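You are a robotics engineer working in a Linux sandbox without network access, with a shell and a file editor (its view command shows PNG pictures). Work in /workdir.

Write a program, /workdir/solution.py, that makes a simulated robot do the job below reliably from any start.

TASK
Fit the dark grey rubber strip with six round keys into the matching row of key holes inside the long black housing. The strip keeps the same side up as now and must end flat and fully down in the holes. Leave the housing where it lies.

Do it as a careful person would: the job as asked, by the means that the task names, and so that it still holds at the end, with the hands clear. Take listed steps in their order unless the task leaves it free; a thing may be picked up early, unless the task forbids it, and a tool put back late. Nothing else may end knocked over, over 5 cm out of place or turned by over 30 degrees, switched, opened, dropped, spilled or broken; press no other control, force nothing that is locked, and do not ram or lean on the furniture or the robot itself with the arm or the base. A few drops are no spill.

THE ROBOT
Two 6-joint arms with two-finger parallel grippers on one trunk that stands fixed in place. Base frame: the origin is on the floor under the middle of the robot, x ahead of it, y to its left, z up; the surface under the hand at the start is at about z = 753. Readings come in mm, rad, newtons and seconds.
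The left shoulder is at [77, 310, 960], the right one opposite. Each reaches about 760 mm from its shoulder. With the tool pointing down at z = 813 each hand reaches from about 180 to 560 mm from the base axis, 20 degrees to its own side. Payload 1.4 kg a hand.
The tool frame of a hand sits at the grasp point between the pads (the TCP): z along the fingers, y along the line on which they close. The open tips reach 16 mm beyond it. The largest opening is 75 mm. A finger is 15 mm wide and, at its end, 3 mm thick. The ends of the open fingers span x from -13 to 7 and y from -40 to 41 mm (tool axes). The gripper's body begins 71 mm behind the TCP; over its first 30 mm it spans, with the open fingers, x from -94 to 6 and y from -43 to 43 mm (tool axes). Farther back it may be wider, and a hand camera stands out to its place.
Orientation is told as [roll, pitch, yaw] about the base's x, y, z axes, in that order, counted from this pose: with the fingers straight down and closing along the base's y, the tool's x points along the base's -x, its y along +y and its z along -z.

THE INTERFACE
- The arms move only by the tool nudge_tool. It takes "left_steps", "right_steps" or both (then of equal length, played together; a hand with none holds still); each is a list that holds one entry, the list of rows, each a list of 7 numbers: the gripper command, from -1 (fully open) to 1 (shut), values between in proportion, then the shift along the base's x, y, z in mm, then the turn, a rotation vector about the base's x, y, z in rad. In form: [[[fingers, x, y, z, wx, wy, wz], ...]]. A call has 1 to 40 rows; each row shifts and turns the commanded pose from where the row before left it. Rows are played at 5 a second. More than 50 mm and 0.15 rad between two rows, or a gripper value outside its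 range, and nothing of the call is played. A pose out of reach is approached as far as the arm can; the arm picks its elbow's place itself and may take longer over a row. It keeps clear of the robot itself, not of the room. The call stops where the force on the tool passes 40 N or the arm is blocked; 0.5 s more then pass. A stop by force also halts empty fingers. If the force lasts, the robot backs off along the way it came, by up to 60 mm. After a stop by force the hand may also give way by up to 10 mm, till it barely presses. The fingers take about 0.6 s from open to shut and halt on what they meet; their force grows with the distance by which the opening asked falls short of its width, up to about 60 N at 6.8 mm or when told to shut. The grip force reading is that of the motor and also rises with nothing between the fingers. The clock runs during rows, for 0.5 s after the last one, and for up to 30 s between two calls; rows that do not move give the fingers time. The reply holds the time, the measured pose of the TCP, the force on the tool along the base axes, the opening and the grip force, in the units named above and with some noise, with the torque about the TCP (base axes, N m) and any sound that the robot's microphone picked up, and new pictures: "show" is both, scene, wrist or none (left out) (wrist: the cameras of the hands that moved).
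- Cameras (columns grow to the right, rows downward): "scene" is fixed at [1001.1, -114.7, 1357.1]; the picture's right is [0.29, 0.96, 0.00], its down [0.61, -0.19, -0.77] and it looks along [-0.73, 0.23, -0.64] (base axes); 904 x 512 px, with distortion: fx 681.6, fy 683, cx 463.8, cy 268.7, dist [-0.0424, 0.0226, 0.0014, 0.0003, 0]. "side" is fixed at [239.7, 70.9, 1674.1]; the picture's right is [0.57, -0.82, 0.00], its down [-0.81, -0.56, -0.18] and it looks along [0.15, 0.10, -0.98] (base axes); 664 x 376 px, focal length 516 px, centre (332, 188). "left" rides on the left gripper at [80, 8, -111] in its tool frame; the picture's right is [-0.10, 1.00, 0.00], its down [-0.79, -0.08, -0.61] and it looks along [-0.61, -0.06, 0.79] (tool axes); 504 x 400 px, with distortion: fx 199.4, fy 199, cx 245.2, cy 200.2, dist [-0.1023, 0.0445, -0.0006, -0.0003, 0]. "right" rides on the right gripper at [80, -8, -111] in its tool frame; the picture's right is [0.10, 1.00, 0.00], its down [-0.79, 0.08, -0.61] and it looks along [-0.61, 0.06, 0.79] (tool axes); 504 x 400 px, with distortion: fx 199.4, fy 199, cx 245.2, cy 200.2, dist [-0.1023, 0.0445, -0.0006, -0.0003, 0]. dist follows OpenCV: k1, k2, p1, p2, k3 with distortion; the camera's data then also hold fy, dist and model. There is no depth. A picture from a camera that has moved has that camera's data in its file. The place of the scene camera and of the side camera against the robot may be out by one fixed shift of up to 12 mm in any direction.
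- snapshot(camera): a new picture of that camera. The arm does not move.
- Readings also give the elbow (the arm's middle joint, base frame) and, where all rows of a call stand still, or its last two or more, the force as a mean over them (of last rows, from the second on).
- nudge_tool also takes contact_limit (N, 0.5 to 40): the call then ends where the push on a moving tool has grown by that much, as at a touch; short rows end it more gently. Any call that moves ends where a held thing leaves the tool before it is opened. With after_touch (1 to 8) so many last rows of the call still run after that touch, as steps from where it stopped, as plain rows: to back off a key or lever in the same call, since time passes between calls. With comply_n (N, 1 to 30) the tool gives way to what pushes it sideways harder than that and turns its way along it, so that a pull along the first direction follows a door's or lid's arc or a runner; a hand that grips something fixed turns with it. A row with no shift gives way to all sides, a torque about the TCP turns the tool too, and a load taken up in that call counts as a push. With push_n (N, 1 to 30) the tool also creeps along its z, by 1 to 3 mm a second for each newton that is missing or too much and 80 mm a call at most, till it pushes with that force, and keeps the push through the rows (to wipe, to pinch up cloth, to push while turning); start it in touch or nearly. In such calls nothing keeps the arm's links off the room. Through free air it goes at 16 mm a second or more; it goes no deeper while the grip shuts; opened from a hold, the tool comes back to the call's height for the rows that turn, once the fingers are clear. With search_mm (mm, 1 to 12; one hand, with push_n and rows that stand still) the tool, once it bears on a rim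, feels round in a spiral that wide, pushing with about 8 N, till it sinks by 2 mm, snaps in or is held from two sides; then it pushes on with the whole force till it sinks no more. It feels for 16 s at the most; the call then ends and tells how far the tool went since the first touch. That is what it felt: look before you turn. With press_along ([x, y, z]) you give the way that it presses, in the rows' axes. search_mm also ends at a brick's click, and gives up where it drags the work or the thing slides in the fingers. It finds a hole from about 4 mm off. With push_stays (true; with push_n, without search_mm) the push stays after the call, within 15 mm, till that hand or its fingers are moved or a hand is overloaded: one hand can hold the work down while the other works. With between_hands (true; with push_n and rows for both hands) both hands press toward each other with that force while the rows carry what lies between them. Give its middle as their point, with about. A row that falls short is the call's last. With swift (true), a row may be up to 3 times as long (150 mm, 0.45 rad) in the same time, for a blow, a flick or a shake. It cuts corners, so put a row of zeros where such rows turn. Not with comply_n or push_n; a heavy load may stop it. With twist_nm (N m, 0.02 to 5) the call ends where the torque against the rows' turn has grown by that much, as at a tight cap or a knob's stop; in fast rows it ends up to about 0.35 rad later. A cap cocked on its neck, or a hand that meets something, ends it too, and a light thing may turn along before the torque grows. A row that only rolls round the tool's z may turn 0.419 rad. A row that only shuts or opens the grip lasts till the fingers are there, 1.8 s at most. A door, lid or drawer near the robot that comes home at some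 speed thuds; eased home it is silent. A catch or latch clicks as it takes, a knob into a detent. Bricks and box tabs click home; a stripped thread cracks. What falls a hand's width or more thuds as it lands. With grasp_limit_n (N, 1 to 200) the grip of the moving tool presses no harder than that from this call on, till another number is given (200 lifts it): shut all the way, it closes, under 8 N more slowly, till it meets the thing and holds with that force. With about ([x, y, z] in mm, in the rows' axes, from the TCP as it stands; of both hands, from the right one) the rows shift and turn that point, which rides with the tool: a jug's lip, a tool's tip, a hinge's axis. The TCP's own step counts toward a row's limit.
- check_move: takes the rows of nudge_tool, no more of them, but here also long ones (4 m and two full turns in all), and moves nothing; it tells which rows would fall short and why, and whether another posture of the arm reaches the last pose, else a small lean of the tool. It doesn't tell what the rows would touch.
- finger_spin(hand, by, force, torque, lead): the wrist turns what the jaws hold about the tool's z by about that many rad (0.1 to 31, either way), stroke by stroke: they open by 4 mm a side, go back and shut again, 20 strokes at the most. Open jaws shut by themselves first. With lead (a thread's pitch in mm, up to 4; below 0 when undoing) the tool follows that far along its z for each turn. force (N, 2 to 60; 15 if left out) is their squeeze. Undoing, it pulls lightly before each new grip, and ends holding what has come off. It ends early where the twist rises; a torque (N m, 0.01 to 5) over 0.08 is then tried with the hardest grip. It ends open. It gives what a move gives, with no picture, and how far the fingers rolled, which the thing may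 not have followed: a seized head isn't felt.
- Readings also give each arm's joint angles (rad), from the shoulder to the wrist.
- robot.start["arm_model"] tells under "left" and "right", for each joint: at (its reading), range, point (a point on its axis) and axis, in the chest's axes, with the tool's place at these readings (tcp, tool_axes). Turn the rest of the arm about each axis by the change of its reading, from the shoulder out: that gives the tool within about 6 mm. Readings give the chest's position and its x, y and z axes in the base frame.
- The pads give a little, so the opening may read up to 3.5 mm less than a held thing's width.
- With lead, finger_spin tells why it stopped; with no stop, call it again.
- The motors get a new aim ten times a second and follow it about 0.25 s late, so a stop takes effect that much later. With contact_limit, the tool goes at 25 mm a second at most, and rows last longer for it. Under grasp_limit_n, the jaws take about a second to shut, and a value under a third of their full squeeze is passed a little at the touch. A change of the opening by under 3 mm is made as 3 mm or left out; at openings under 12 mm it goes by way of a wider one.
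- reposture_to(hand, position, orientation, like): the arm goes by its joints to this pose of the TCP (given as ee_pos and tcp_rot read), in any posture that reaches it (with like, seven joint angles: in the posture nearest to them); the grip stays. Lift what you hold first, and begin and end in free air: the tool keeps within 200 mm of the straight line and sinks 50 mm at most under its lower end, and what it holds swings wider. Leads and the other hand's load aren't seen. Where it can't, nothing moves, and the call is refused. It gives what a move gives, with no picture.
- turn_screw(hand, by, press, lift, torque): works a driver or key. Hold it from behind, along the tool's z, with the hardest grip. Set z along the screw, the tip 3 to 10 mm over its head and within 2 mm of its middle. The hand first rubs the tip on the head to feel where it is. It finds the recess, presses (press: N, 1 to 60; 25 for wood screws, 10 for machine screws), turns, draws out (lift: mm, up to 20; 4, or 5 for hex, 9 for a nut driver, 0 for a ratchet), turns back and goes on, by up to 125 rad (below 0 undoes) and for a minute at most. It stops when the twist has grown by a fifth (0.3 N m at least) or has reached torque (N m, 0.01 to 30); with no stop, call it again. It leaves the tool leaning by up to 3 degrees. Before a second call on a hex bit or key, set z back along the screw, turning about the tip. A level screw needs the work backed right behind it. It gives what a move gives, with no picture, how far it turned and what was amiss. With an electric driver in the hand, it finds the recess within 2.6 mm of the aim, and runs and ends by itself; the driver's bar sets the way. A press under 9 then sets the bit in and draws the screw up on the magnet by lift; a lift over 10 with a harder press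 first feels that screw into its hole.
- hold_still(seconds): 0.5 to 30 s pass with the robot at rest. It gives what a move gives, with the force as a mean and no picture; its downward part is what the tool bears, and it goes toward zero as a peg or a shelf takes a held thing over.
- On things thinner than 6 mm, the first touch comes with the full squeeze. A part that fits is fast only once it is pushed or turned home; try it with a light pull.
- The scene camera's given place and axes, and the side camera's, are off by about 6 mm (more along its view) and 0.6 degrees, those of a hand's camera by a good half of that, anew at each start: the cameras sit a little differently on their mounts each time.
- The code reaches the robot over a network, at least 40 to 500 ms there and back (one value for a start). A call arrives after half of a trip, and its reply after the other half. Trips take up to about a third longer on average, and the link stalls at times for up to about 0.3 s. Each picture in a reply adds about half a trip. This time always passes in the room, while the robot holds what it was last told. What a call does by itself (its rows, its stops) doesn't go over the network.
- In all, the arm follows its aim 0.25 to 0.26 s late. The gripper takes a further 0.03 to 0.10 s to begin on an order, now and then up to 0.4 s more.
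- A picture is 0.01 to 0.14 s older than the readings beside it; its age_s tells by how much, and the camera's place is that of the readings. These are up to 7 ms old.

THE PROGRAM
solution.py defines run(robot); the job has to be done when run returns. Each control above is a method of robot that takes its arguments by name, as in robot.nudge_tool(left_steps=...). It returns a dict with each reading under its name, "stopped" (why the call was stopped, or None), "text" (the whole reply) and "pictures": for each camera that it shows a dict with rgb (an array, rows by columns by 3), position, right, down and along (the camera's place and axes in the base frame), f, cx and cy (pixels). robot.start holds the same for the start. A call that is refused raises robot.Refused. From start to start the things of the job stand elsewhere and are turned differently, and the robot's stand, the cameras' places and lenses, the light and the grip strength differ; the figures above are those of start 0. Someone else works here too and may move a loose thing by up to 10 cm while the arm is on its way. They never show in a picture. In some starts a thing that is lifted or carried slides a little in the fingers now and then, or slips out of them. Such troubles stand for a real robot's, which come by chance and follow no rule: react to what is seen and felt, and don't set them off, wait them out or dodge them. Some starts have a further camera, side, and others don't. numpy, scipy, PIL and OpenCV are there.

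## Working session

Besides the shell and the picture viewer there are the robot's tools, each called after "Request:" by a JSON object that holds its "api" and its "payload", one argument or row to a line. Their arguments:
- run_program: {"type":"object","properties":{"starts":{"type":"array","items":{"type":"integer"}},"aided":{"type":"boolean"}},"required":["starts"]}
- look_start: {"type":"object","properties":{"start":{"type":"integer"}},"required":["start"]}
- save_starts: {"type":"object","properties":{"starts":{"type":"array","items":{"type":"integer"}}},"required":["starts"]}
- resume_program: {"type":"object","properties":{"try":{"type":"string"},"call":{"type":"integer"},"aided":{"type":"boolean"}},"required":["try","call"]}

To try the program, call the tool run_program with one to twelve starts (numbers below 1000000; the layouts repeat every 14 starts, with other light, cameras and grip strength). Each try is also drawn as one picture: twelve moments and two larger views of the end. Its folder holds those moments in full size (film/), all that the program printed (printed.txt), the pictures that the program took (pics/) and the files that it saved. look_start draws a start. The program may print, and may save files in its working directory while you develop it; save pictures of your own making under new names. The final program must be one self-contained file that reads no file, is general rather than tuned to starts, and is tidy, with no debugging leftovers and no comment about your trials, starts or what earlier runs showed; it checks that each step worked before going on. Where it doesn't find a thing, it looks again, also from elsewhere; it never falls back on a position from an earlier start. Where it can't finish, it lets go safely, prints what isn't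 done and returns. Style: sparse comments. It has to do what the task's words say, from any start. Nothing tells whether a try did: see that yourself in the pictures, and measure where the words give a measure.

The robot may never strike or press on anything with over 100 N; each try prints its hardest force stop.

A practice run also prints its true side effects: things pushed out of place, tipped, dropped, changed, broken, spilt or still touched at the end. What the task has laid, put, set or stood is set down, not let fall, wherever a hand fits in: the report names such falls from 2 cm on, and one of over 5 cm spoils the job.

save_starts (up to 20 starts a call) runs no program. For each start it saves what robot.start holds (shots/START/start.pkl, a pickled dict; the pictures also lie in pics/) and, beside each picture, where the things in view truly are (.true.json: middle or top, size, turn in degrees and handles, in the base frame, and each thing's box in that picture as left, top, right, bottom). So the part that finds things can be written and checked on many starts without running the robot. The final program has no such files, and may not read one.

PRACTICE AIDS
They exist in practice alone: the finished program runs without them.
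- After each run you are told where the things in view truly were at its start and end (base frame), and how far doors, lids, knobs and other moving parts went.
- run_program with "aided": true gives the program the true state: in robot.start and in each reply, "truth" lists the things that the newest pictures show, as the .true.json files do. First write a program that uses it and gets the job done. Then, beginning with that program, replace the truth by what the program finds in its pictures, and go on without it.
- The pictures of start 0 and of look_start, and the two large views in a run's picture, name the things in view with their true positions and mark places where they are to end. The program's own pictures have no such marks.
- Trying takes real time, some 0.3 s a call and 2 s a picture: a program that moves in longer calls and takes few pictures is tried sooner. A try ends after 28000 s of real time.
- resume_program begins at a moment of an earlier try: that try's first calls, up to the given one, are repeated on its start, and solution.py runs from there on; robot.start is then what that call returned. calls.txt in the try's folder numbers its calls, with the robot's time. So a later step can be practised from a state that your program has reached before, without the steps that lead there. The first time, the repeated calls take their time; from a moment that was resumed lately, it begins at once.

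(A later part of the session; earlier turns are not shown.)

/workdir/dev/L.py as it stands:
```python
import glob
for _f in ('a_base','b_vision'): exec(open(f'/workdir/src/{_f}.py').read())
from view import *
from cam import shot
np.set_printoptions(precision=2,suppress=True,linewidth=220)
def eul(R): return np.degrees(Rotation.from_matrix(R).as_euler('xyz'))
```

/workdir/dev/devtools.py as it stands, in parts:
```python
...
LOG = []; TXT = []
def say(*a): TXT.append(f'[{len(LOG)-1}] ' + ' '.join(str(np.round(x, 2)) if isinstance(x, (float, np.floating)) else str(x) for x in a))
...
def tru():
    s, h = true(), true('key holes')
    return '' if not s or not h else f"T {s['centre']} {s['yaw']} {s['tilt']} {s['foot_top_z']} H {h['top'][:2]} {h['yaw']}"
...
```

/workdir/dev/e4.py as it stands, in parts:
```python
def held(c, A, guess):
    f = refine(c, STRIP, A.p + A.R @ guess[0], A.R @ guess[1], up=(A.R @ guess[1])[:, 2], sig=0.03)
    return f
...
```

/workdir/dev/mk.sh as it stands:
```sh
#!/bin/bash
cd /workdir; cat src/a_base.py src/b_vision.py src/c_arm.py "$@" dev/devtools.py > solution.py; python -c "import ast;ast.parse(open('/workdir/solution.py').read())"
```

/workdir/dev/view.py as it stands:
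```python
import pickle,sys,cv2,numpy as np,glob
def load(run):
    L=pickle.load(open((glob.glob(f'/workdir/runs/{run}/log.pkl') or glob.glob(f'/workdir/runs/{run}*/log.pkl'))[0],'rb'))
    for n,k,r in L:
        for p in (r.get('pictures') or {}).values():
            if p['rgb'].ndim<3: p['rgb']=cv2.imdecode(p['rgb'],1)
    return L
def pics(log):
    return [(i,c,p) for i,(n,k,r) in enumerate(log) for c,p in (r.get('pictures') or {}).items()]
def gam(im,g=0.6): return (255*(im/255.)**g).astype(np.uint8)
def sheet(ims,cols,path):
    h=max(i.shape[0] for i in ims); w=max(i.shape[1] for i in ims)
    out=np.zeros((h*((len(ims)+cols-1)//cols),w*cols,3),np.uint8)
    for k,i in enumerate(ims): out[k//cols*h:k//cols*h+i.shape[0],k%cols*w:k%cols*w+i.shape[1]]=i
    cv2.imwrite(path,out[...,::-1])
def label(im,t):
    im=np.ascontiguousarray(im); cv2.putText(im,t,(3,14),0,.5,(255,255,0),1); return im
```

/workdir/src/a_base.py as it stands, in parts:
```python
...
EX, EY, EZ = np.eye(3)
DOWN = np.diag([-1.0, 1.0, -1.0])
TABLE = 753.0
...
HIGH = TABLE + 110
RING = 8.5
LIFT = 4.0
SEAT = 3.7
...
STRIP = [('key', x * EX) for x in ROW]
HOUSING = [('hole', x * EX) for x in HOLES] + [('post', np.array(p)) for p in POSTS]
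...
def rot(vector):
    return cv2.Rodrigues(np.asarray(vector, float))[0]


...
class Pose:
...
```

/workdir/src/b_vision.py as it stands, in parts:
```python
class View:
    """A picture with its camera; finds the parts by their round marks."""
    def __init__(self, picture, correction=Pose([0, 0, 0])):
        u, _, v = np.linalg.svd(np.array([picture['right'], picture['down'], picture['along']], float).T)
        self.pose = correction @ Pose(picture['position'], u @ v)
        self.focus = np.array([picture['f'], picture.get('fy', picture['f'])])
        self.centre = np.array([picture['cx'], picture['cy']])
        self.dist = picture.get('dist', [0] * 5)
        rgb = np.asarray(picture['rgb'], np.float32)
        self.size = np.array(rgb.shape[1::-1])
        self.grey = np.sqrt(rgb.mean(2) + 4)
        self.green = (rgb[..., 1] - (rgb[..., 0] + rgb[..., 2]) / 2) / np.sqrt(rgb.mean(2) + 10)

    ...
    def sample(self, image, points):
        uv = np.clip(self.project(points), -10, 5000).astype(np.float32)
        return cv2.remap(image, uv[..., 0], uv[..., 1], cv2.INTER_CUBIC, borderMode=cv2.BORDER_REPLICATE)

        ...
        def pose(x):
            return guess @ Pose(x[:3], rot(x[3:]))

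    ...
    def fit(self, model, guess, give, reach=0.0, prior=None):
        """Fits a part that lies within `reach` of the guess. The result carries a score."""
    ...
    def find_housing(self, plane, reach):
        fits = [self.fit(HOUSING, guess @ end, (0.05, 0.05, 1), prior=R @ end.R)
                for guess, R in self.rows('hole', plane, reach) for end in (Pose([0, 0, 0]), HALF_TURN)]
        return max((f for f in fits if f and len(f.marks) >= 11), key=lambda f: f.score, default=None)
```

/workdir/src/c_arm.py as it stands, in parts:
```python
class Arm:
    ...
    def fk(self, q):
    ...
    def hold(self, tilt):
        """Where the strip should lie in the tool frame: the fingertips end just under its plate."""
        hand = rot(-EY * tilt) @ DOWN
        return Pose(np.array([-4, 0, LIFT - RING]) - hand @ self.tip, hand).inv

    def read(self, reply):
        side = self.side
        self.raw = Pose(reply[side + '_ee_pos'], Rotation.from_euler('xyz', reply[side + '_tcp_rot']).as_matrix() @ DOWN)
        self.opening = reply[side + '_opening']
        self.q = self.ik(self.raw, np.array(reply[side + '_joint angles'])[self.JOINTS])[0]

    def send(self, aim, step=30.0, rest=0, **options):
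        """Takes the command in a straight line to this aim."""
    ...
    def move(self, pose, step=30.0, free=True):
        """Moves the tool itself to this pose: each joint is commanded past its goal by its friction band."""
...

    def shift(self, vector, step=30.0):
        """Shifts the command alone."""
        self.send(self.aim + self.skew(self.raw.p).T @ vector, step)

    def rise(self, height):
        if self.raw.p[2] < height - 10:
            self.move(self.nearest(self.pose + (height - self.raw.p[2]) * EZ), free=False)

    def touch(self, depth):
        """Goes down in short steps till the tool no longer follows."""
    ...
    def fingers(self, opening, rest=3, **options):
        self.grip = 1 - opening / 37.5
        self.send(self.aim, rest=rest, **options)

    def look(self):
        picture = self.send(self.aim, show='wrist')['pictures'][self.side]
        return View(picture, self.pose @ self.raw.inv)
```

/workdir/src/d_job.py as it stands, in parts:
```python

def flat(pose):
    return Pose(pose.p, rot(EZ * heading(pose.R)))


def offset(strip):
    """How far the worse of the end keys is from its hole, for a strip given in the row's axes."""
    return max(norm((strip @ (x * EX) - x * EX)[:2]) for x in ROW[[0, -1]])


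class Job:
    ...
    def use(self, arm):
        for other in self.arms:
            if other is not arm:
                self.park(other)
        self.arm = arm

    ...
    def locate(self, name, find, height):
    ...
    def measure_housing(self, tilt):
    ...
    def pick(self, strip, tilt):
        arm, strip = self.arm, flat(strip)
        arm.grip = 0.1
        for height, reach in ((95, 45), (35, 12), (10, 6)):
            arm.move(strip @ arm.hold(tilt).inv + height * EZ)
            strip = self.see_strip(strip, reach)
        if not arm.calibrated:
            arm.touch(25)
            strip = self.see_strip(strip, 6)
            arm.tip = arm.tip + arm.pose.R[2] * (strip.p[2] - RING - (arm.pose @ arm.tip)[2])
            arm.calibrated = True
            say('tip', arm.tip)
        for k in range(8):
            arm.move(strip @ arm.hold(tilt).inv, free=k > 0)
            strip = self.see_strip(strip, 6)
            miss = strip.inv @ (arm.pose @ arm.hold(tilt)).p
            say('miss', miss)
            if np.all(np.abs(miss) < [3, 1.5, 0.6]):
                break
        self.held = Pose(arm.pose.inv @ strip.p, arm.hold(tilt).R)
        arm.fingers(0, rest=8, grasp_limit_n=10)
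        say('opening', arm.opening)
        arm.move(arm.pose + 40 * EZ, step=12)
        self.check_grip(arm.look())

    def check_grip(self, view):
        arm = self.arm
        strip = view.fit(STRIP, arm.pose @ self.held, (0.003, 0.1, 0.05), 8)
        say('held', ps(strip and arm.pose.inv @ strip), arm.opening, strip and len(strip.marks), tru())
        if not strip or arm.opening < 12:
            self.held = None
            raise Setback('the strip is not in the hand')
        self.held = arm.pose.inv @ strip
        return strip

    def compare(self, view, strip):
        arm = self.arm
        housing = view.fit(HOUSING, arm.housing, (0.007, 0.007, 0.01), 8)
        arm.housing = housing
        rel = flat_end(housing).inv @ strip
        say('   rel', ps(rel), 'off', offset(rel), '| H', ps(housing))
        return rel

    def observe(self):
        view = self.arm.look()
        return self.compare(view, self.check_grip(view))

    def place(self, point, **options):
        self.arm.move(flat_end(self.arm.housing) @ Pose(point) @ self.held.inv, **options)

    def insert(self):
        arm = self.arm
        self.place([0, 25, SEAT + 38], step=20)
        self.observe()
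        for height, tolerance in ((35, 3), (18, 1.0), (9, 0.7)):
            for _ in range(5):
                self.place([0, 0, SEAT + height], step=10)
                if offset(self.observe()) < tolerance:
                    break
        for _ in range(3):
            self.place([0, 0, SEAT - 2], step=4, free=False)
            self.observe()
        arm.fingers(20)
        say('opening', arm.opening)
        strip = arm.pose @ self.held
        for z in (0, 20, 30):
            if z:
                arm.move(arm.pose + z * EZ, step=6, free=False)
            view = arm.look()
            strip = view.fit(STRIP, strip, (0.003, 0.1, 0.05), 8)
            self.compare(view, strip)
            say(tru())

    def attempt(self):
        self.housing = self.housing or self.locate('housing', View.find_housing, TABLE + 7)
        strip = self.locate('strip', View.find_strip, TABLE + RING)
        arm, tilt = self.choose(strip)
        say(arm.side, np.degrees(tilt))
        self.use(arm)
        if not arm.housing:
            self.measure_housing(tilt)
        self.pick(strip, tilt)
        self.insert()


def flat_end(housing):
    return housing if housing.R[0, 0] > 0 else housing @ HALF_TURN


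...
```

Request:
{"api": "run_program", "payload": {
  "starts": [11,1]
}}

```text
start 11: the program ran to its end; ended at 144 s after 99 calls; force stops 0; side effects: none; picture: runs/016_start11/film.png
truly, at the start (base frame, mm): silicone key strip middle [343.0, 102.0, 757.0], turned 25.0 degrees; key holes top [420.0, 12.0, 755.0], turned 0.0 degrees; inspection stamp middle [350.0, 235.0, 792.0], turned 0.0 degrees; lot card middle [316.0, -200.0, 761.0], turned -90.0 degrees; ink pad middle [485.0, 242.0, 761.0], turned -90.0 degrees; panel housing middle [420.0, -9.0, 768.0], turned 0.0 degrees; key strip tray middle [440.0, -200.0, 771.0], turned -92.0 degrees; tester mains plug middle [645.0, 288.0, 819.0], turned 0.0 degrees; circuit board middle [364.0, -357.0, 793.0], turned -135.0 degrees; circuit board middle [379.0, -349.0, 766.0], turned -105.0 degrees; circuit board middle [411.0, -346.0, 765.0], turned -149.0 degrees; circuit board middle [366.0, -376.0, 783.0], turned -93.0 degrees; circuit board middle [423.0, -354.0, 784.0], turned -115.0 degrees; circuit board middle [446.0, -351.0, 772.0], turned 94.0 degrees; circuit board middle [393.0, -399.0, 774.0], turned -126.0 degrees; green tested bin middle [650.0, 70.0, 783.0], turned -91.0 degrees
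truly, at the end (base frame, mm): silicone key strip middle [343.0, 102.0, 757.0], turned 25.0 degrees; key holes top [421.0, 32.0, 755.0], turned -2.0 degrees; panel housing middle [420.0, 11.0, 768.0], turned -2.0 degrees; green tested bin middle [650.0, 70.0, 783.0], turned -91.0 degrees; circuit board middle [651.0, 70.0, 762.0], turned -3.0 degrees; red reject bin middle [650.0, -55.0, 783.0], turned -89.0 degrees; circuit board middle [364.0, -357.0, 793.0], turned -135.0 degrees; circuit board middle [366.0, -376.0, 783.0], turned -93.0 degrees; circuit board middle [649.0, -56.0, 762.0], turned 3.0 degrees; ink pad middle [485.0, 242.0, 761.0], turned -90.0 degrees; circuit board middle [393.0, -399.0, 774.0], turned -126.0 degrees; key strip tray middle [440.0, -200.0, 771.0], turned -92.0 degrees; circuit board middle [379.0, -349.0, 766.0], turned -105.0 degrees; inspection stamp middle [350.0, 235.0, 792.0], turned 0.0 degrees; circuit board middle [402.0, -423.0, 776.0], turned -39.0 degrees; circuit board middle [423.0, -354.0, 784.0], turned -115.0 degrees

start 1: the program ran to its end; ended at 128 s after 95 calls; force stops 0; side effects: none; picture: runs/016_start1/film.png
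truly, at the start (base frame, mm): silicone key strip middle [423.0, 28.0, 757.0], turned 18.0 degrees; key holes top [435.0, -105.0, 755.0], turned 167.0 degrees; lot card middle [366.0, -250.0, 761.0], turned -90.0 degrees; panel housing middle [440.0, -84.0, 768.0], turned 167.0 degrees; key strip tray middle [490.0, -250.0, 771.0], turned -92.0 degrees; inspection stamp middle [400.0, 185.0, 792.0], turned 0.0 degrees; circuit board middle [414.0, -407.0, 793.0], turned -135.0 degrees; circuit board middle [461.0, -396.0, 765.0], turned -149.0 degrees; circuit board middle [429.0, -399.0, 766.0], turned -105.0 degrees; circuit board middle [473.0, -404.0, 784.0], turned -115.0 degrees; circuit board middle [416.0, -426.0, 783.0], turned -93.0 degrees; circuit board middle [496.0, -401.0, 772.0], turned 94.0 degrees; circuit board middle [443.0, -449.0, 774.0], turned -126.0 degrees; circuit board middle [549.0, -396.0, 771.0], turned -84.0 degrees; circuit board middle [478.0, -469.0, 774.0], turned -139.0 degrees; ink pad middle [535.0, 192.0, 761.0], turned -90.0 degrees
truly, at the end (base frame, mm): silicone key strip middle [423.0, 28.0, 757.0], turned 18.0 degrees; key holes top [427.0, -133.0, 755.0], turned 168.0 degrees; panel housing middle [431.0, -112.0, 768.0], turned 168.0 degrees; lot card middle [366.0, -250.0, 761.0], turned -90.0 degrees; key strip tray middle [490.0, -250.0, 771.0], turned -92.0 degrees; circuit board middle [414.0, -407.0, 793.0], turned -135.0 degrees; circuit board middle [461.0, -396.0, 765.0], turned -149.0 degrees; circuit board middle [429.0, -399.0, 766.0], turned -105.0 degrees; inspection stamp middle [400.0, 185.0, 792.0], turned 0.0 degrees; circuit board middle [496.0, -401.0, 772.0], turned 94.0 degrees; circuit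 board middle [473.0, -404.0, 784.0], turned -115.0 degrees; circuit board middle [416.0, -426.0, 783.0], turned -93.0 degrees; red reject bin middle [700.0, -105.0, 783.0], turned -89.0 degrees; circuit board middle [549.0, -396.0, 771.0], turned -84.0 degrees; circuit board middle [699.0, -106.0, 762.0], turned 3.0 degrees; circuit board middle [443.0, -449.0, 774.0], turned -126.0 degrees
```

```bash
cd /workdir/runs; cat 016_start11/log.txt 016_start1/log.txt| cut -c1-200
```

```text
[1] located housing [426.6   24.13 748.63] [ 0.35  0.44 -0.09] n=19/19 rms=0.19 [ 194.8   78.9 1618.4]
[4] housing [412.71  -4.24 766.42] [-4.01 -0.31 -2.82] n=16/16 rms=0.17
[6] housing [412.86   1.91 765.98] [-0.26 -0.48 -2.96] n=14/14 rms=0.25
[6] lean [3.05 3.05 0.06]
[19] -58 before [-58.06  -0.47   1.96] open 21.1 at [-57.2   -4.28   0.68] 7 wall 6.27 inner 14.83
[27] -52 before [-52.61   0.74   1.78] open 21.3 at [-52.4   -4.95   0.93] 4 wall 5.7 inner 15.6
[35] -46 before [-44.84   0.39   2.64] open 20.9 at [-44.27  -3.87   2.21] 9 wall 6.58 inner 14.32
[45] -40 before [-40.48  -0.11   1.56] open 20.9 at [-39.28  -3.45   2.9 ] 11 wall 7.0 inner 13.9
[55] -35 before [-35.05   0.04   1.88] open 18.0 at [-35.65  -1.43   2.51] 5 wall 7.57 inner 10.43
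[69] 38 before [37.1  -0.37  2.54] open 16.9 at [37.18 -1.6   2.95] 10 wall 6.85 inner 10.05
[81] 50 before [49.2   1.98  2.99] open 17.2 at [48.9  -1.71  3.17] 11 wall 6.89 inner 10.31
[89] 56 before [58.46  0.31  1.43] open 21.3 at [59.79 -5.11  2.12] 10 wall 5.54 inner 15.76
[97] 62 before [60.73  0.57  1.48] open 20.9 at [60.44 -4.24  1.31] 11 wall 6.21 inner 14.69
[1] located housing [ 442.32 -103.76  754.42] [ -0.43  -0.6  167.25] n=21/21 rms=0.20 [ 138.7   -9.  1576.3]
[4] housing [ 436.02 -108.67  754.04] [  0.81  -0.97 173.93] n=19/19 rms=0.20
[6] housing [ 437.44 -105.92  754.53] [  0.02  -0.09 173.94] n=16/16 rms=0.17
[6] lean [ 0.11 -1.34 -0.  ]
[17] -58 before [-56.94   0.2    2.64] open 21.3 at [-56.38  -3.92   0.88] 12 wall 6.73 inner 14.57
[27] -52 before [-51.25  -0.21   2.76] open 21.1 at [-51.5   -4.05   2.05] 13 wall 6.5 inner 14.6
[35] -46 before [-44.68  -0.36   1.86] open 21.1 at [-43.9   -3.69   1.86] 12 wall 6.86 inner 14.24
[43] -40 before [-39.31   0.42   1.57] open 21.1 at [-39.3   -4.3    1.69] 14 wall 6.25 inner 14.85
[55] -35 before [-39.07  -2.62   4.36] open 21.3 at [-38.96  -3.96   2.96] 14 wall 6.69 inner 14.61
[65] 38 before [37.71 -0.48  2.36] open 16.9 at [38.09 -1.31  2.41] 10 wall 7.14 inner 9.76
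[75] 50 before [50.2  -0.34  2.32] open 17.2 at [50.19 -1.92  2.31] 9 wall 6.68 inner 10.52
[83] 56 before [55.84  0.2   1.88] open 20.8 at [55.83 -4.17  1.69] 10 wall 6.23 inner 14.57
[93] 62 before [62.51 -0.68  2.68] open 21.1 at [61.61 -5.06  2.83] 9 wall 5.49 inner 15.61
```

```bash
cd /workdir/dev; python -c "
from L import *
L=load('014_start1')
for i in range(21,30): r=L[i][2]; print(i,r['right_ee_pos'],np.degrees(r['right_tcp_rot']),r['right_opening'])
"; cat > x2.py <<'EOF'

def run(robot):
    job = Job(robot)
    job.housing = job.locate('housing', View.find_housing, TABLE + 7)
    arm = job.arms[0]; job.use(arm); tilt = np.radians(8)
    job.measure_housing(tilt)
    arm.tip = np.array([6.78, -0.85, 14.42])
    hand = rot(-EY * tilt) @ DOWN
    def see():
        h = arm.look().fit(HOUSING, arm.housing, (0.007, 0.007, 0.02), 8); arm.housing = h
        return h.inv @ (arm.pose @ arm.tip), eul(h.R.T @ arm.pose.R @ hand.T)
    def go(z, roll, n=3):
        R = rot(EX * np.radians(roll)) @ hand
        for k in range(n):
            arm.move(arm.housing @ Pose(np.array([-4, -.7, z]) - R @ arm.tip, R), step=10)
            t, e = see()
            if abs(t[2] - z) < .7: break
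        return t
    arm.fingers(12)
    go(30, 0, 1)
    for roll in (0, 4, 8, 12):
        go(12, roll, 1)
        for z in (5.2, 4.2, 3.2, 2.2):
            t = go(z, roll, 2)
            arm.fingers(21, rest=4, grasp_limit_n=10); o = arm.opening; t2, e = see()
            arm.fingers(12, rest=3)
            say(roll, 'before', t, 'open', o, 'at', t2, e[0], 'wall', o / 2 + t2[1], 'inner', o / 2 - t2[1])
    arm.rise(HIGH)
EOF
./mk.sh src/d_job.py dev/x2.py
```

```text
21 [430.8, 28.0, 772.0] [-0.63 -6.82 24.41] 33.5
22 [430.8, 28.0, 772.0] [-0.63 -6.82 24.41] 33.5
23 [431.4, 29.3, 776.9] [-0.63 -6.88 24.64] 33.8
24 [431.2, 29.2, 776.1] [-0.63 -6.88 24.64] 33.8
25 [430.0, 29.1, 775.9] [-0.52 -6.59 24.29] 33.8
26 [430.2, 28.7, 775.7] [-0.63 -6.59 24.29] 33.8
27 [429.8, 28.7, 773.5] [-0.4  -6.7  23.89] 15.6
28 [431.1, 29.5, 811.8] [-0.29 -7.28 23.89] 15.6
29 [430.6, 29.2, 811.8] [-0.29 -7.1  23.89] 15.6
```

Request:
{"api": "run_program", "payload": {
  "starts": [11]
}}

```text
start 11: the program ran to its end; ended at 182 s after 125 calls; force stops 0; side effects: none; picture: runs/017_start11/film.png
truly, at the start (base frame, mm): silicone key strip middle [343.0, 102.0, 757.0], turned 25.0 degrees; key holes top [420.0, 12.0, 755.0], turned 0.0 degrees; inspection stamp middle [350.0, 235.0, 792.0], turned 0.0 degrees; lot card middle [316.0, -200.0, 761.0], turned -90.0 degrees; ink pad middle [485.0, 242.0, 761.0], turned -90.0 degrees; panel housing middle [420.0, -9.0, 768.0], turned 0.0 degrees; key strip tray middle [440.0, -200.0, 771.0], turned -92.0 degrees; tester mains plug middle [645.0, 288.0, 819.0], turned 0.0 degrees; circuit board middle [364.0, -357.0, 793.0], turned -135.0 degrees; circuit board middle [379.0, -349.0, 766.0],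 turned -105.0 degrees; circuit board middle [411.0, -346.0, 765.0], turned -149.0 degrees; circuit board middle [366.0, -376.0, 783.0], turned -93.0 degrees; circuit board middle [423.0, -354.0, 784.0], turned -115.0 degrees; circuit board middle [446.0, -351.0, 772.0], turned 94.0 degrees; circuit board middle [393.0, -399.0, 774.0], turned -126.0 degrees; green tested bin middle [650.0, 70.0, 783.0], turned -91.0 degrees
truly, at the end (base frame, mm): silicone key strip middle [343.0, 102.0, 757.0], turned 25.0 degrees; key holes top [421.0, 25.0, 755.0], turned -2.0 degrees; panel housing middle [420.0, 4.0, 768.0], turned -2.0 degrees; circuit board middle [364.0, -357.0, 793.0], turned -135.0 degrees; circuit board middle [366.0, -376.0, 783.0], turned -93.0 degrees; inspection stamp middle [350.0, 235.0, 792.0], turned 0.0 degrees; circuit board middle [393.0, -399.0, 774.0], turned -126.0 degrees; key strip tray middle [440.0, -200.0, 771.0], turned -92.0 degrees; circuit board middle [379.0, -349.0, 766.0], turned -105.0 degrees; ink pad middle [485.0, 242.0, 761.0], turned -90.0 degrees; circuit board middle [402.0, -423.0, 776.0], turned -39.0 degrees; green tested bin middle [650.0, 70.0, 783.0], turned -91.0 degrees; circuit board middle [423.0, -354.0, 784.0], turned -115.0 degrees; circuit board middle [428.0, -419.0, 774.0], turned -139.0 degrees; circuit board middle [411.0, -346.0, 765.0], turned -149.0 degrees; red reject bin middle [650.0, -55.0, 783.0], turned -89.0 degrees
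```

```bash
cd /workdir/runs; cat 017_start11/log.txt | cut -c1-200
```

```text
[1] located housing [426.57  24.14 748.75] [ 0.35  0.46 -0.09] n=19/19 rms=0.19 [ 194.8   78.9 1618.4]
[4] housing [412.92  -3.8  766.15] [-3.94 -0.4  -2.77] n=16/16 rms=0.20
[6] housing [412.69   1.74 766.03] [-0.69 -0.44 -2.88] n=14/14 rms=0.30
[6] lean [3.32 3.31 0.08]
[17] 0 before [-4.28 -1.01  5.52] open 20.9 at [-4.16 -3.52  3.68] 0.76 wall 6.93 inner 13.97
[24] 0 before [-3.47  0.23  3.72] open 20.7 at [-2.74 -3.26  4.93] -0.56 wall 7.09 inner 13.61
[31] 0 before [-5.06 -0.28  1.06] open 16.7 at [-4.79 -1.46  0.75] 1.71 wall 6.89 inner 9.81
[38] 0 before [-3.15  0.97  2.73] open 17.4 at [-3.69 -1.46  2.41] 0.03 wall 7.24 inner 10.16
[47] 4 before [-4.54 -0.93  4.59] open 20.7 at [-4.29 -2.81  4.18] 4.1 wall 7.54 inner 13.16
[54] 4 before [-4.31 -2.03  4.83] open 20.7 at [-4.13 -2.36  4.17] 3.98 wall 7.99 inner 12.71
[61] 4 before [-2.72 -0.19  3.19] open 18.3 at [-2.93 -0.99  3.29] 4.23 wall 8.16 inner 10.14
[68] 4 before [-5.84  1.43  1.28] open 17.6 at [-5.96 -0.82  1.25] 4.98 wall 7.98 inner 9.62
[75] 8 before [-3.5  -1.76  5.25] open 20.5 at [-3.26 -2.    5.23] 8.05 wall 8.25 inner 12.25
[80] 8 before [-5.76 -0.31  4.79] open 18.9 at [-5.49 -0.78  4.65] 8.38 wall 8.67 inner 10.23
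[87] 8 before [-4.59 -0.27  3.03] open 18.3 at [-4.33 -0.65  2.9 ] 7.69 wall 8.5 inner 9.8
[94] 8 before [-4.4   0.1   1.47] open 17.8 at [-4.31 -0.3   1.67] 8.24 wall 8.6 inner 9.2
[103] 12 before [-4.94  0.33  3.04] open 18.5 at [-4.68 -0.12  2.84] 12.24 wall 9.13 inner 9.37
[110] 12 before [-3.37 -2.57  6.77] open 21.6 at [-3.64 -2.46  7.02] 11.42 wall 8.34 inner 13.26
[117] 12 before [-1.83 -2.32  2.66] open 18.5 at [-2.4  -0.53  2.73] 12.26 wall 8.72 inner 9.78
[124] 12 before [-3.17 -0.17  4.51] open 19.1 at [-3.08 -0.58  4.36] 12.2 wall 8.97 inner 10.13
```

```bash
cd /workdir/src; python - <<'EOF'
s=open('c_arm.py').read()
s=s.replace('''    def shift(self, vector, step=30.0):''','''    def relax(self):
        """Puts the command in the middle of the friction bands, where the arm stands firmest."""
        self.send(self.fk(self.q + self.bias)[0])

    def shift(self, vector, step=30.0):''')
open('c_arm.py','w').write(s)
s=open('a_base.py').read()
s=s.replace("LIFT = 4.0","LIFT = 4.5\nROLL = 0.1")
open('a_base.py','w').write(s)
s=open('d_job.py').read()
a=s.index("        self.held = Pose(arm.pose.inv @ strip.p"); b=s.index("    def check_grip")
s=s[:a]+'''        self.held = Pose(arm.pose.inv @ strip.p, arm.hold(tilt).R)
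        say('before', arm.raw.p, self.held.p)
        arm.relax()
        say('relaxed', arm.raw.p)
        arm.fingers(0, rest=8, grasp_limit_n=10)
        say('shut', arm.raw.p)
        self.check_grip(arm.look())
        arm.move(arm.pose + 40 * EZ, step=12)
        self.check_grip(arm.look())

'''+s[b:]
a=s.index("    def place("); b=s.index("    def attempt")
s=s[:a]+'''    def place(self, point, **options):
        housing = self.arm.housing
        lean = Pose([0, 0, 0], rot(EX * ROLL * np.sign(housing.R[0, 0])))
        self.arm.move(flat_end(housing) @ Pose(point + KEY_DEPTH * (lean.R[:, 2] - EZ)) @ lean @ self.held.inv, **options)

    def insert(self, tilt):
        arm = self.arm
        self.place([0, 25, SEAT + 38], step=20)
        self.observe()
        for height, tolerance in ((35, 3), (18, 1.0), (9, 0.7)):
            for _ in range(5):
                self.place([0, 0, SEAT + height], step=10)
                if offset(self.observe()) < tolerance:
                    break
        for _ in range(4):
            self.place([0, 0, SEAT - 2], step=4, free=False)
            if self.observe().p[2] < 6:
                break
        arm.fingers(16.8)
        say('opening', arm.opening)
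        strip = arm.pose @ self.held
        def look(strip):
            view = arm.look()
            strip = view.fit(STRIP, Pose(strip.p, flat_end(arm.housing).R), (0.003, 0.1, 0.05), 8)
            self.compare(view, strip)
            say(tru(), arm.raw.p)
            return strip
        strip = look(strip)
        for z in (6, 12):
            arm.move(arm.pose + z * EZ, step=4, free=False)
            strip = look(strip)
        arm.tip[1] = self.held.p[1]
        arm.fingers(0)
        arm.move(strip @ arm.hold(tilt).inv + 8 * EZ)
        arm.touch(15)
        arm.shift(-15 * EZ, 5)
        say('pressed', strip.inv @ (arm.pose @ arm.tip), LOG[-1][2][arm.side + '_force'])
        arm.shift(15 * EZ, 10)
        arm.move(arm.pose + 20 * EZ, step=6, free=False)
        arm.fingers(34)
        strip = look(strip)

'''+s[b:]
s=s.replace("self.insert()","self.insert(tilt)").replace("(strip @ (x * EX) - x * EX)","(strip @ (x * EX - KEY_DEPTH * EZ) - x * EX)").replace("def flat(pose):","KEY_DEPTH = 7.0\n\n\ndef flat(pose):")
open('d_job.py','w').write(s)
EOF
../dev/mk.sh src/d_job.py
```

```text
(no output)
```

Request:
{"api": "run_program", "payload": {
  "starts": [11,1],
  "aided": true
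}}

```text
start 11: the program ran to its end; ended at 65 s after 49 calls; force stops 0; side effects: keys is still touched; picture: runs/018_start11/film.png
truly, at the start (base frame, mm): silicone key strip middle [343.0, 102.0, 757.0], turned 25.0 degrees; key holes top [420.0, 12.0, 755.0], turned 0.0 degrees; inspection stamp middle [350.0, 235.0, 792.0], turned 0.0 degrees; lot card middle [316.0, -200.0, 761.0], turned -90.0 degrees; ink pad middle [485.0, 242.0, 761.0], turned -90.0 degrees; panel housing middle [420.0, -9.0, 768.0], turned 0.0 degrees; key strip tray middle [440.0, -200.0, 771.0], turned -92.0 degrees; tester mains plug middle [645.0, 288.0, 819.0], turned 0.0 degrees; circuit board middle [364.0, -357.0, 793.0], turned -135.0 degrees; circuit board middle [379.0, -349.0, 766.0], turned -105.0 degrees; circuit board middle [411.0, -346.0, 765.0], turned -149.0 degrees; circuit board middle [366.0, -376.0, 783.0], turned -93.0 degrees; circuit board middle [423.0, -354.0, 784.0], turned -115.0 degrees; circuit board middle [446.0, -351.0, 772.0], turned 94.0 degrees; circuit board middle [393.0, -399.0, 774.0], turned -126.0 degrees; green tested bin middle [650.0, 70.0, 783.0], turned -91.0 degrees
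truly, at the end (base frame, mm): silicone key strip middle [419.0, 14.0, 762.0], turned 0.0 degrees; key holes top [420.0, 12.0, 754.0], turned 0.0 degrees; panel housing middle [420.0, -7.0, 770.0], turned 0.0 degrees; key strip tray middle [440.0, -200.0, 771.0], turned -92.0 degrees; circuit board middle [364.0, -357.0, 793.0], turned -135.0 degrees; circuit board middle [366.0, -376.0, 783.0], turned -93.0 degrees; inspection stamp middle [350.0, 235.0, 792.0], turned 0.0 degrees; lot card middle [316.0, -200.0, 761.0], turned -90.0 degrees; ink pad middle [485.0, 242.0, 761.0], turned -90.0 degrees; green tested bin middle [650.0, 70.0, 783.0], turned -91.0 degrees; circuit board middle [393.0, -399.0, 774.0], turned -126.0 degrees; red reject bin middle [650.0, -55.0, 783.0], turned -89.0 degrees; circuit board middle [379.0, -349.0, 766.0], turned -105.0 degrees; circuit board middle [649.0, -56.0, 762.0], turned 3.0 degrees; circuit board middle [651.0, 70.0, 762.0], turned -3.0 degrees; circuit board middle [402.0, -423.0, 776.0], turned -39.0 degrees
CRASH

start 1: the program ran to its end; ended at 65 s after 57 calls; force stops 0; side effects: keys is still touched; picture: runs/018_start1/film.png
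truly, at the start (base frame, mm): silicone key strip middle [423.0, 28.0, 757.0], turned 18.0 degrees; key holes top [435.0, -105.0, 755.0], turned 167.0 degrees; lot card middle [366.0, -250.0, 761.0], turned -90.0 degrees; panel housing middle [440.0, -84.0, 768.0], turned 167.0 degrees; key strip tray middle [490.0, -250.0, 771.0], turned -92.0 degrees; inspection stamp middle [400.0, 185.0, 792.0], turned 0.0 degrees; circuit board middle [414.0, -407.0, 793.0], turned -135.0 degrees; circuit board middle [461.0, -396.0, 765.0], turned -149.0 degrees; circuit board middle [429.0, -399.0, 766.0], turned -105.0 degrees; circuit board middle [473.0, -404.0, 784.0], turned -115.0 degrees; circuit board middle [416.0, -426.0, 783.0], turned -93.0 degrees; circuit board middle [496.0, -401.0, 772.0], turned 94.0 degrees; circuit board middle [443.0, -449.0, 774.0], turned -126.0 degrees; circuit board middle [549.0, -396.0, 771.0], turned -84.0 degrees; circuit board middle [478.0, -469.0, 774.0], turned -139.0 degrees; ink pad middle [535.0, 192.0, 761.0], turned -90.0 degrees
truly, at the end (base frame, mm): silicone key strip middle [438.0, -103.0, 778.0], turned -13.0 degrees; key holes top [435.0, -104.0, 755.0], turned 167.0 degrees; panel housing middle [440.0, -84.0, 768.0], turned 167.0 degrees; key strip tray middle [490.0, -250.0, 771.0], turned -92.0 degrees; lot card middle [366.0, -250.0, 761.0], turned -90.0 degrees; red reject bin middle [700.0, -105.0, 783.0], turned -89.0 degrees; circuit board middle [699.0, -106.0, 762.0], turned 3.0 degrees; green tested bin middle [700.0, 20.0, 783.0], turned -91.0 degrees; inspection stamp middle [400.0, 185.0, 792.0], turned 0.0 degrees; circuit board middle [701.0, 20.0, 762.0], turned -3.0 degrees; circuit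 board middle [461.0, -396.0, 765.0], turned -149.0 degrees; circuit board middle [496.0, -401.0, 772.0], turned 94.0 degrees; ink pad middle [535.0, 192.0, 761.0], turned -90.0 degrees; circuit board middle [429.0, -399.0, 766.0], turned -105.0 degrees; circuit board middle [473.0, -404.0, 784.0], turned -115.0 degrees; circuit board middle [414.0, -407.0, 793.0], turned -135.0 degrees
CRASH
```

```bash
cd /workdir/runs; for s in 11 1; do sed -n '/tip/,$p' 018_start$s/log.txt | grep -v '\] strip' | cut -c1-170; done
```

```text
[26] tip [ 6.78  0.   14.44]
[28] miss [-0.88  0.38 -1.58]
[30] miss [ 1.09 -0.93  0.79]
[32] miss [-0.29  0.39  0.09]
[32] before [335.8  93.3 777.6] [ 1.98 -0.39 11.17]
[33] relaxed [334.8  93.2 778.4]
[34] shut [335.3  93.3 778.3]
[35] held [ 1.54 -0.72 12.47] [ 179.99   -6.54 -179.89] 15.4 5 T [343.0, 102.0, 757.0] 25.0 0 [753.0, 762.0] H [420.0, 12.0] 0.0
[37] held [ 1.26 -0.57 12.23] [ 179.99   -6.68 -179.91] 15.4 5 T [343.0, 102.0, 798.0] 25.0 0 [793.0, 802.0] H [420.0, 12.0] 0.0
[39] held [ 1.76 -0.69 10.83] [ 179.97   -7.42 -179.74] 15.4 6 T [420.0, 36.0, 800.0] 0.0 6 [794.0, 805.0] H [420.0, 12.0] 0.0
[39]    rel [ 0.02 23.13 44.08] [ 5.57  0.4  -0.67] off 24.47 | H [410.69   2.97 764.18] [ 0.16  0.46 -2.61] n=10/10 rms=0.22
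[41] held [ 1.52 -0.9  11.06] [ 179.96   -7.25 -179.7 ] 15.4 6 T [420.0, 11.0, 793.0] 0.0 6 [788.0, 798.0] H [420.0, 12.0] 0.0
[41]    rel [-0.64 -1.26 37.22] [ 5.93 -0.59  0.01] off 0.78 | H [411.43   2.18 764.77] [-0.16  0.92 -2.61] n=6/6 rms=0.30
[43] held [ 1.57 -0.76 11.66] [ 179.97   -7.16 -179.73] 15.4 6 T [418.0, 11.0, 778.0] 0.0 6 [772.0, 784.0] H [420.0, 12.0] 0.0
[43]    rel [-1.84 -1.24 21.21] [ 5.71  0.26 -0.05] off 1.96 | H [412.76   3.9  764.99] [-0.16  0.49 -2.35] n=6/6 rms=0.17
[45] held [ 1.51 -0.81 11.28] [ 179.95   -7.28 -179.62] 15.4 6 T [419.0, 12.0, 777.0] 0.0 6 [771.0, 783.0] H [420.0, 12.0] 0.0
[45]    rel [-0.62 -0.24 20.53] [5.88 0.21 0.05] off 0.84 | H [412.93   3.85 765.27] [-0.06  0.55 -2.4 ] n=5/5 rms=0.20
[47] held [ 1.55 -1.11 11.79] [ 179.95   -6.75 -179.61] 15.4 5 T [420.0, 12.0, 771.0] 0.0 6 [765.0, 777.0] H [420.0, 12.0] 0.0
[47]    rel [ 0.59 -0.61 13.38] [ 5.52 -0.43 -0.08] off 0.66 | H [412.76   3.74 765.29] [ 0.14  0.5  -2.37] n=5/5 rms=0.10
[49] held [ 1.98 -0.77 11.21] [ 179.95   -6.51 -179.63] 15.4 6 T [419.0, 14.0, 762.0] 0.0 6 [757.0, 768.0] H [420.0, 12.0] 0.0
[49] Traceback (most recent call last):
  File "solution.py", line 595, in run
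    try: _run(Spy(robot))
         ~~~~^^^^^^^^^^^^
  File "solution.py", line 562, in run
    job.attempt()
    ~~~~~~~~~~~^^
  File "solution.py", line 551, in attempt
    self.insert(tilt)
    ~~~~~~~~~~~^^^^^^
  File "solution.py", line 516, in insert
    if self.observe().p[2] < 6:
       ~~~~~~~~~~~~^^
  File "solution.py", line 498, in observe
    return self.compare(view, self.check_grip(view))
           ~~~~~~~~~~~~^^^^^^^^^^^^^^^^^^^^^^^^^^^^^
  File "solution.py", line 492, in compare
    rel = flat_end(housing).inv @ strip
          ~~~~~~~~^^^^^^^^^
  File "solution.py", line 555, in flat_end
    return housing if housing.R[0, 0] > 0 else housing @ HALF_TURN
                      ^^^^^^^^^
AttributeError: 'NoneType' object has no attribute 'R'

[22] tip [ 7.91 -0.   22.2 ]
[24] miss [ 0.56  0.03 -0.87]
[26] miss [ 0.09  0.06 -1.06]
[28] miss [-1.82 -0.92 -0.16]
[28] before [428.9  28.  776.7] [ 1.57  0.92 18.87]
[29] relaxed [428.7  27.5 775.2]
[30] shut [429.5  28.6 777.1]
[31] held [ 2.4   0.21 19.24] [ 179.98   -6.71 -179.87] 15.1 6 T [423.0, 28.0, 757.0] 18.0 0 [753.0, 762.0] H [435.0, -105.0] 167.0
[33] held [ 2.55 -0.1  19.36] [ 179.98   -6.6  -179.83] 15.1 6 T [422.0, 27.0, 792.0] 18.0 0 [787.0, 797.0] H [435.0, -105.0] 167.0
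[35] held [ 2.56  0.55 18.98] [ 179.98   -6.55 -179.84] 15.1 6 T [437.0, -75.0, 794.0] -13.0 6 [788.0, 799.0] H [435.0, -105.0] 167.0
[35]    rel [-5.28 30.43 38.43] [-5.61  0.2  -0.16] off 30.37 | H [ 442.5  -108.82  755.42] [ -0.07  -0.08 173.62] n=10/10 rms=0.15
[37] held [ 2.7  0.3 19.2] [ 179.99   -6.71 -179.89] 15.1 6 T [438.0, -105.0, 794.0] -13.0 6 [788.0, 799.0] H [435.0, -105.0] 167.0
[37]    rel [ 3.11  0.38 37.52] [-5.59 -0.17 -0.18] off 3.16 | H [ 438.29 -108.69  755.68] [ -0.03  -0.33 173.61] n=6/6 rms=0.22
[39] held [ 2.5   0.1  18.91] [ 179.98   -6.73 -179.84] 15.1 6 T [434.0, -108.0, 795.0] -13.0 6 [789.0, 801.0] H [435.0, -105.0] 167.0
[39]    rel [-1.05 -3.03 38.55] [-6.15  0.45  0.04] off 3.98 | H [ 436.79 -106.51  755.98] [ -0.12  -0.57 173.81] n=5/5 rms=0.18
[41] held [ 2.56  0.56 19.03] [ 179.97   -6.62 -179.78] 15.1 6 T [437.0, -103.0, 798.0] -13.0 6 [793.0, 804.0] H [435.0, -105.0] 167.0
[41]    rel [ 1.06  2.58 42.1 ] [-5.49 -0.25  0.06] off 2.25 | H [ 437.62 -106.23  755.64] [ -0.1   -0.43 173.87] n=5/5 rms=0.11
[43] held [ 2.25  0.37 19.21] [ 179.97   -6.45 -179.77] 15.1 6 T [437.0, -103.0, 781.0] -13.0 5 [776.0, 786.0] H [435.0, -105.0] 167.0
[43]    rel [ 1.25  2.59 24.36] [-5.37 -0.43 -0.39] off 2.66 | H [ 438.39 -107.9   755.55] [ -0.06  -0.39 173.81] n=6/6 rms=0.21
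[45] held [ 2.51  0.26 19.34] [ 179.97   -6.57 -179.74] 15.1 6 T [436.0, -104.0, 779.0] -13.0 6 [774.0, 785.0] H [435.0, -105.0] 167.0
[45]    rel [ 0.59  1.44 22.38] [-5.5  -0.24  0.21] off 1.16 | H [ 438.04 -108.12  755.6 ] [  0.01  -0.48 173.73] n=6/6 rms=0.19
[47] held [ 2.61  0.42 19.42] [ 179.97   -6.52 -179.79] 15.1 6 T [436.0, -104.0, 778.0] -13.0 6 [772.0, 783.0] H [435.0, -105.0] 167.0
[47]    rel [ 0.32  1.39 20.76] [-5.54 -0.27  0.07] off 0.86 | H [ 438.08 -108.17  756.02] [  0.08  -0.69 173.62] n=6/6 rms=0.24
[49] held [ 2.44  0.13 19.29] [ 179.97   -6.47 -179.74] 15.1 6 T [435.0, -105.0, 769.0] -13.0 6 [763.0, 775.0] H [435.0, -105.0] 167.0
[49]    rel [ 0.01  0.26 11.73] [-5.89  0.15 -0.04] off 0.5 | H [ 437.89 -108.25  755.92] [  0.02  -0.66 173.55] n=6/6 rms=0.16
[51] held [ 2.24  0.21 19.23] [ 179.97   -6.58 -179.73] 15.1 6 T [436.0, -104.0, 761.0] -13.0 6 [756.0, 767.0] H [435.0, -105.0] 167.0
[51]    rel [0.59 0.8  4.42] [-5.76 -0.06 -0.3 ] off 0.71 | H [ 437.39 -106.21  756.1 ] [ -0.03  -0.6  173.92] n=6/6 rms=0.34
[52] opening 15.1
[53]    rel [0.4  0.71 4.81] [-0.03  0.17 -0.39] off 1.15 | H [ 437.33 -106.2   756.02] [ -0.06  -0.54 173.94] n=6/6 rms=0.33
[53] T [436.0, -104.0, 761.0] -13.0 6 [756.0, 767.0] H [435.0, -105.0] 167.0 [ 438.5 -103.8  779.8]
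[55]    rel [ 1.01  1.65 10.25] [ 0.12  0.2  -0.53] off 2.4 | H [ 438.27 -106.84  756.56] [  0.06  -0.54 174.01] n=6/6 rms=0.31
[55] T [437.0, -103.0, 767.0] -13.0 6 [761.0, 773.0] H [435.0, -104.0] 167.0 [ 439.9 -103.6  785.9]
[57] Traceback (most recent call last):
  File "solution.py", line 595, in run
    try: _run(Spy(robot))
         ~~~~^^^^^^^^^^^^
  File "solution.py", line 562, in run
    job.attempt()
    ~~~~~~~~~~~^^
  File "solution.py", line 551, in attempt
    self.insert(tilt)
    ~~~~~~~~~~~^^^^^^
  File "solution.py", line 530, in insert
    strip = look(strip)
  File "solution.py", line 524, in look
    self.compare(view, strip)
    ~~~~~~~~~~~~^^^^^^^^^^^^^
  File "solution.py", line 492, in compare
    rel = flat_end(housing).inv @ strip
          ~~~~~~~~~~~~~~~~~~~~~~^~~~~~~
  File "solution.py", line 57, in __matmul__
    return np.asarray(other, float) @ self.R.T + self.p
           ~~~~~~~~~~~~~~~~~~~~~~~~~^~~~~~~~~~
ValueError: matmul: Input operand 0 does not have enough dimensions (has 0, gufunc core with signature (n?,k),(k,m?)->(n?,m?) requires 1)
```

```bash
cd /workdir/dev; cat > t6.py <<'EOF'
from L import *
ims=[]
for run,idx in (('018_start11',47),('018_start11',49),('018_start1',51)):
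    L=load(run); p=list(L[idx][2]['pictures'].values())[0]; v=View(p)
    z=3
    im=np.ascontiguousarray(cv2.resize(gam(p['rgb'][0:260,140:340] if '11' in run else p['rgb'][0:260,180:380],.5),None,fx=z,fy=z,interpolation=cv2.INTER_CUBIC))
    ims.append(im)
sheet(ims,3,'/tmp/a.png')
EOF
python t6.py
```

```text
(no output)
```

View /tmp/a.png

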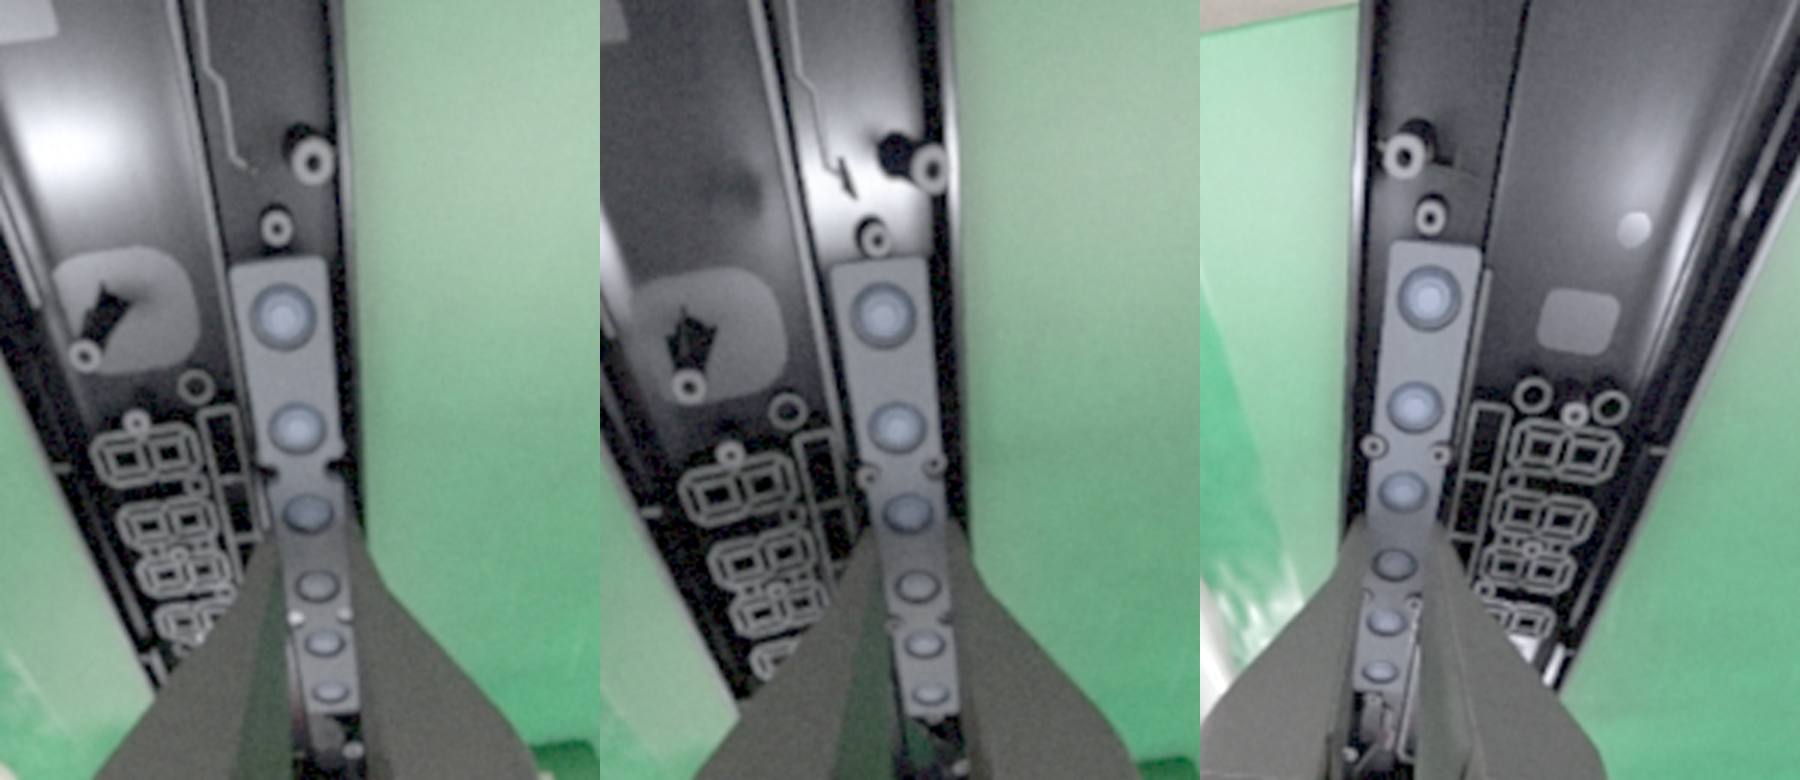

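```bash
cd /workdir/dev; cat > t7.py <<'EOF'
from L import *
import os
D=[]
for run in ('011_start11','011_start13','013_start2','014_start1','014_start11','015_start11','016_start1','016_start11','008_start2','010_start11'):
    L=load(run); n=0
    for i,c,p in pics(L):
        if c not in('left','right') or i==0 or p['position'][2]>990 or n>=14: continue
        if run[:3] in('015','016') and i%3: continue
        v=View(p); h=v.find_housing(Pose([430,-40,762]),200)
        if h and len(h.marks)>=12: D.append((run,i,p,h.p,h.R)); n+=1
    print(run,n)
pickle.dump(D,open('D.pkl','wb'))
EOF
python t7.py; cat > t8.py <<'EOF'
from L import *
D=pickle.load(open('D.pkl','rb')); ims=[]
xs=np.arange(-55,55,.125); ys=np.arange(-8,-52,-.125)
for z in (4,4.8,5.6,6.4):
    X=np.stack(np.broadcast_arrays(xs[None],ys[:,None],z),-1); A=[]
    for run,i,p,hp,hR in D:
        v=View(p)
        if p['position'][2]>945: continue
        a=v.sample(v.grey,Pose(hp,hR)@X); a=a-cv2.GaussianBlur(a,(0,0),30); A.append(a/(a.std()))
    m=np.median(A,0); print(z,len(A),m.std())
    im=np.ascontiguousarray(np.repeat(np.clip(110+m*90,0,255).astype(np.uint8)[...,None],3,2))
    for x in range(-50,55,10):
        u=int((x+55)*8); cv2.line(im,(u,340),(u,352),(255,255,0),1); cv2.putText(im,str(x),(u+2,349),0,.4,(255,255,0))
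    for y in range(-50,-8,10):
        u=int((-8-y)*8); cv2.line(im,(0,u),(15,u),(255,255,0),1); cv2.putText(im,str(y),(16,u+4),0,.4,(255,255,0))
    ims.append(im)
sheet(ims,2,'/tmp/a.png')
EOF
python t8.py
```

```text
011_start11 14
011_start13 14
013_start2 2
014_start1 9
014_start11 5
015_start11 6
016_start1 4
016_start11 2
008_start2 1
010_start11 3
4 52 0.7256865
4.8 52 0.650744
5.6 52 0.57541794
6.4 52 0.5150458
```

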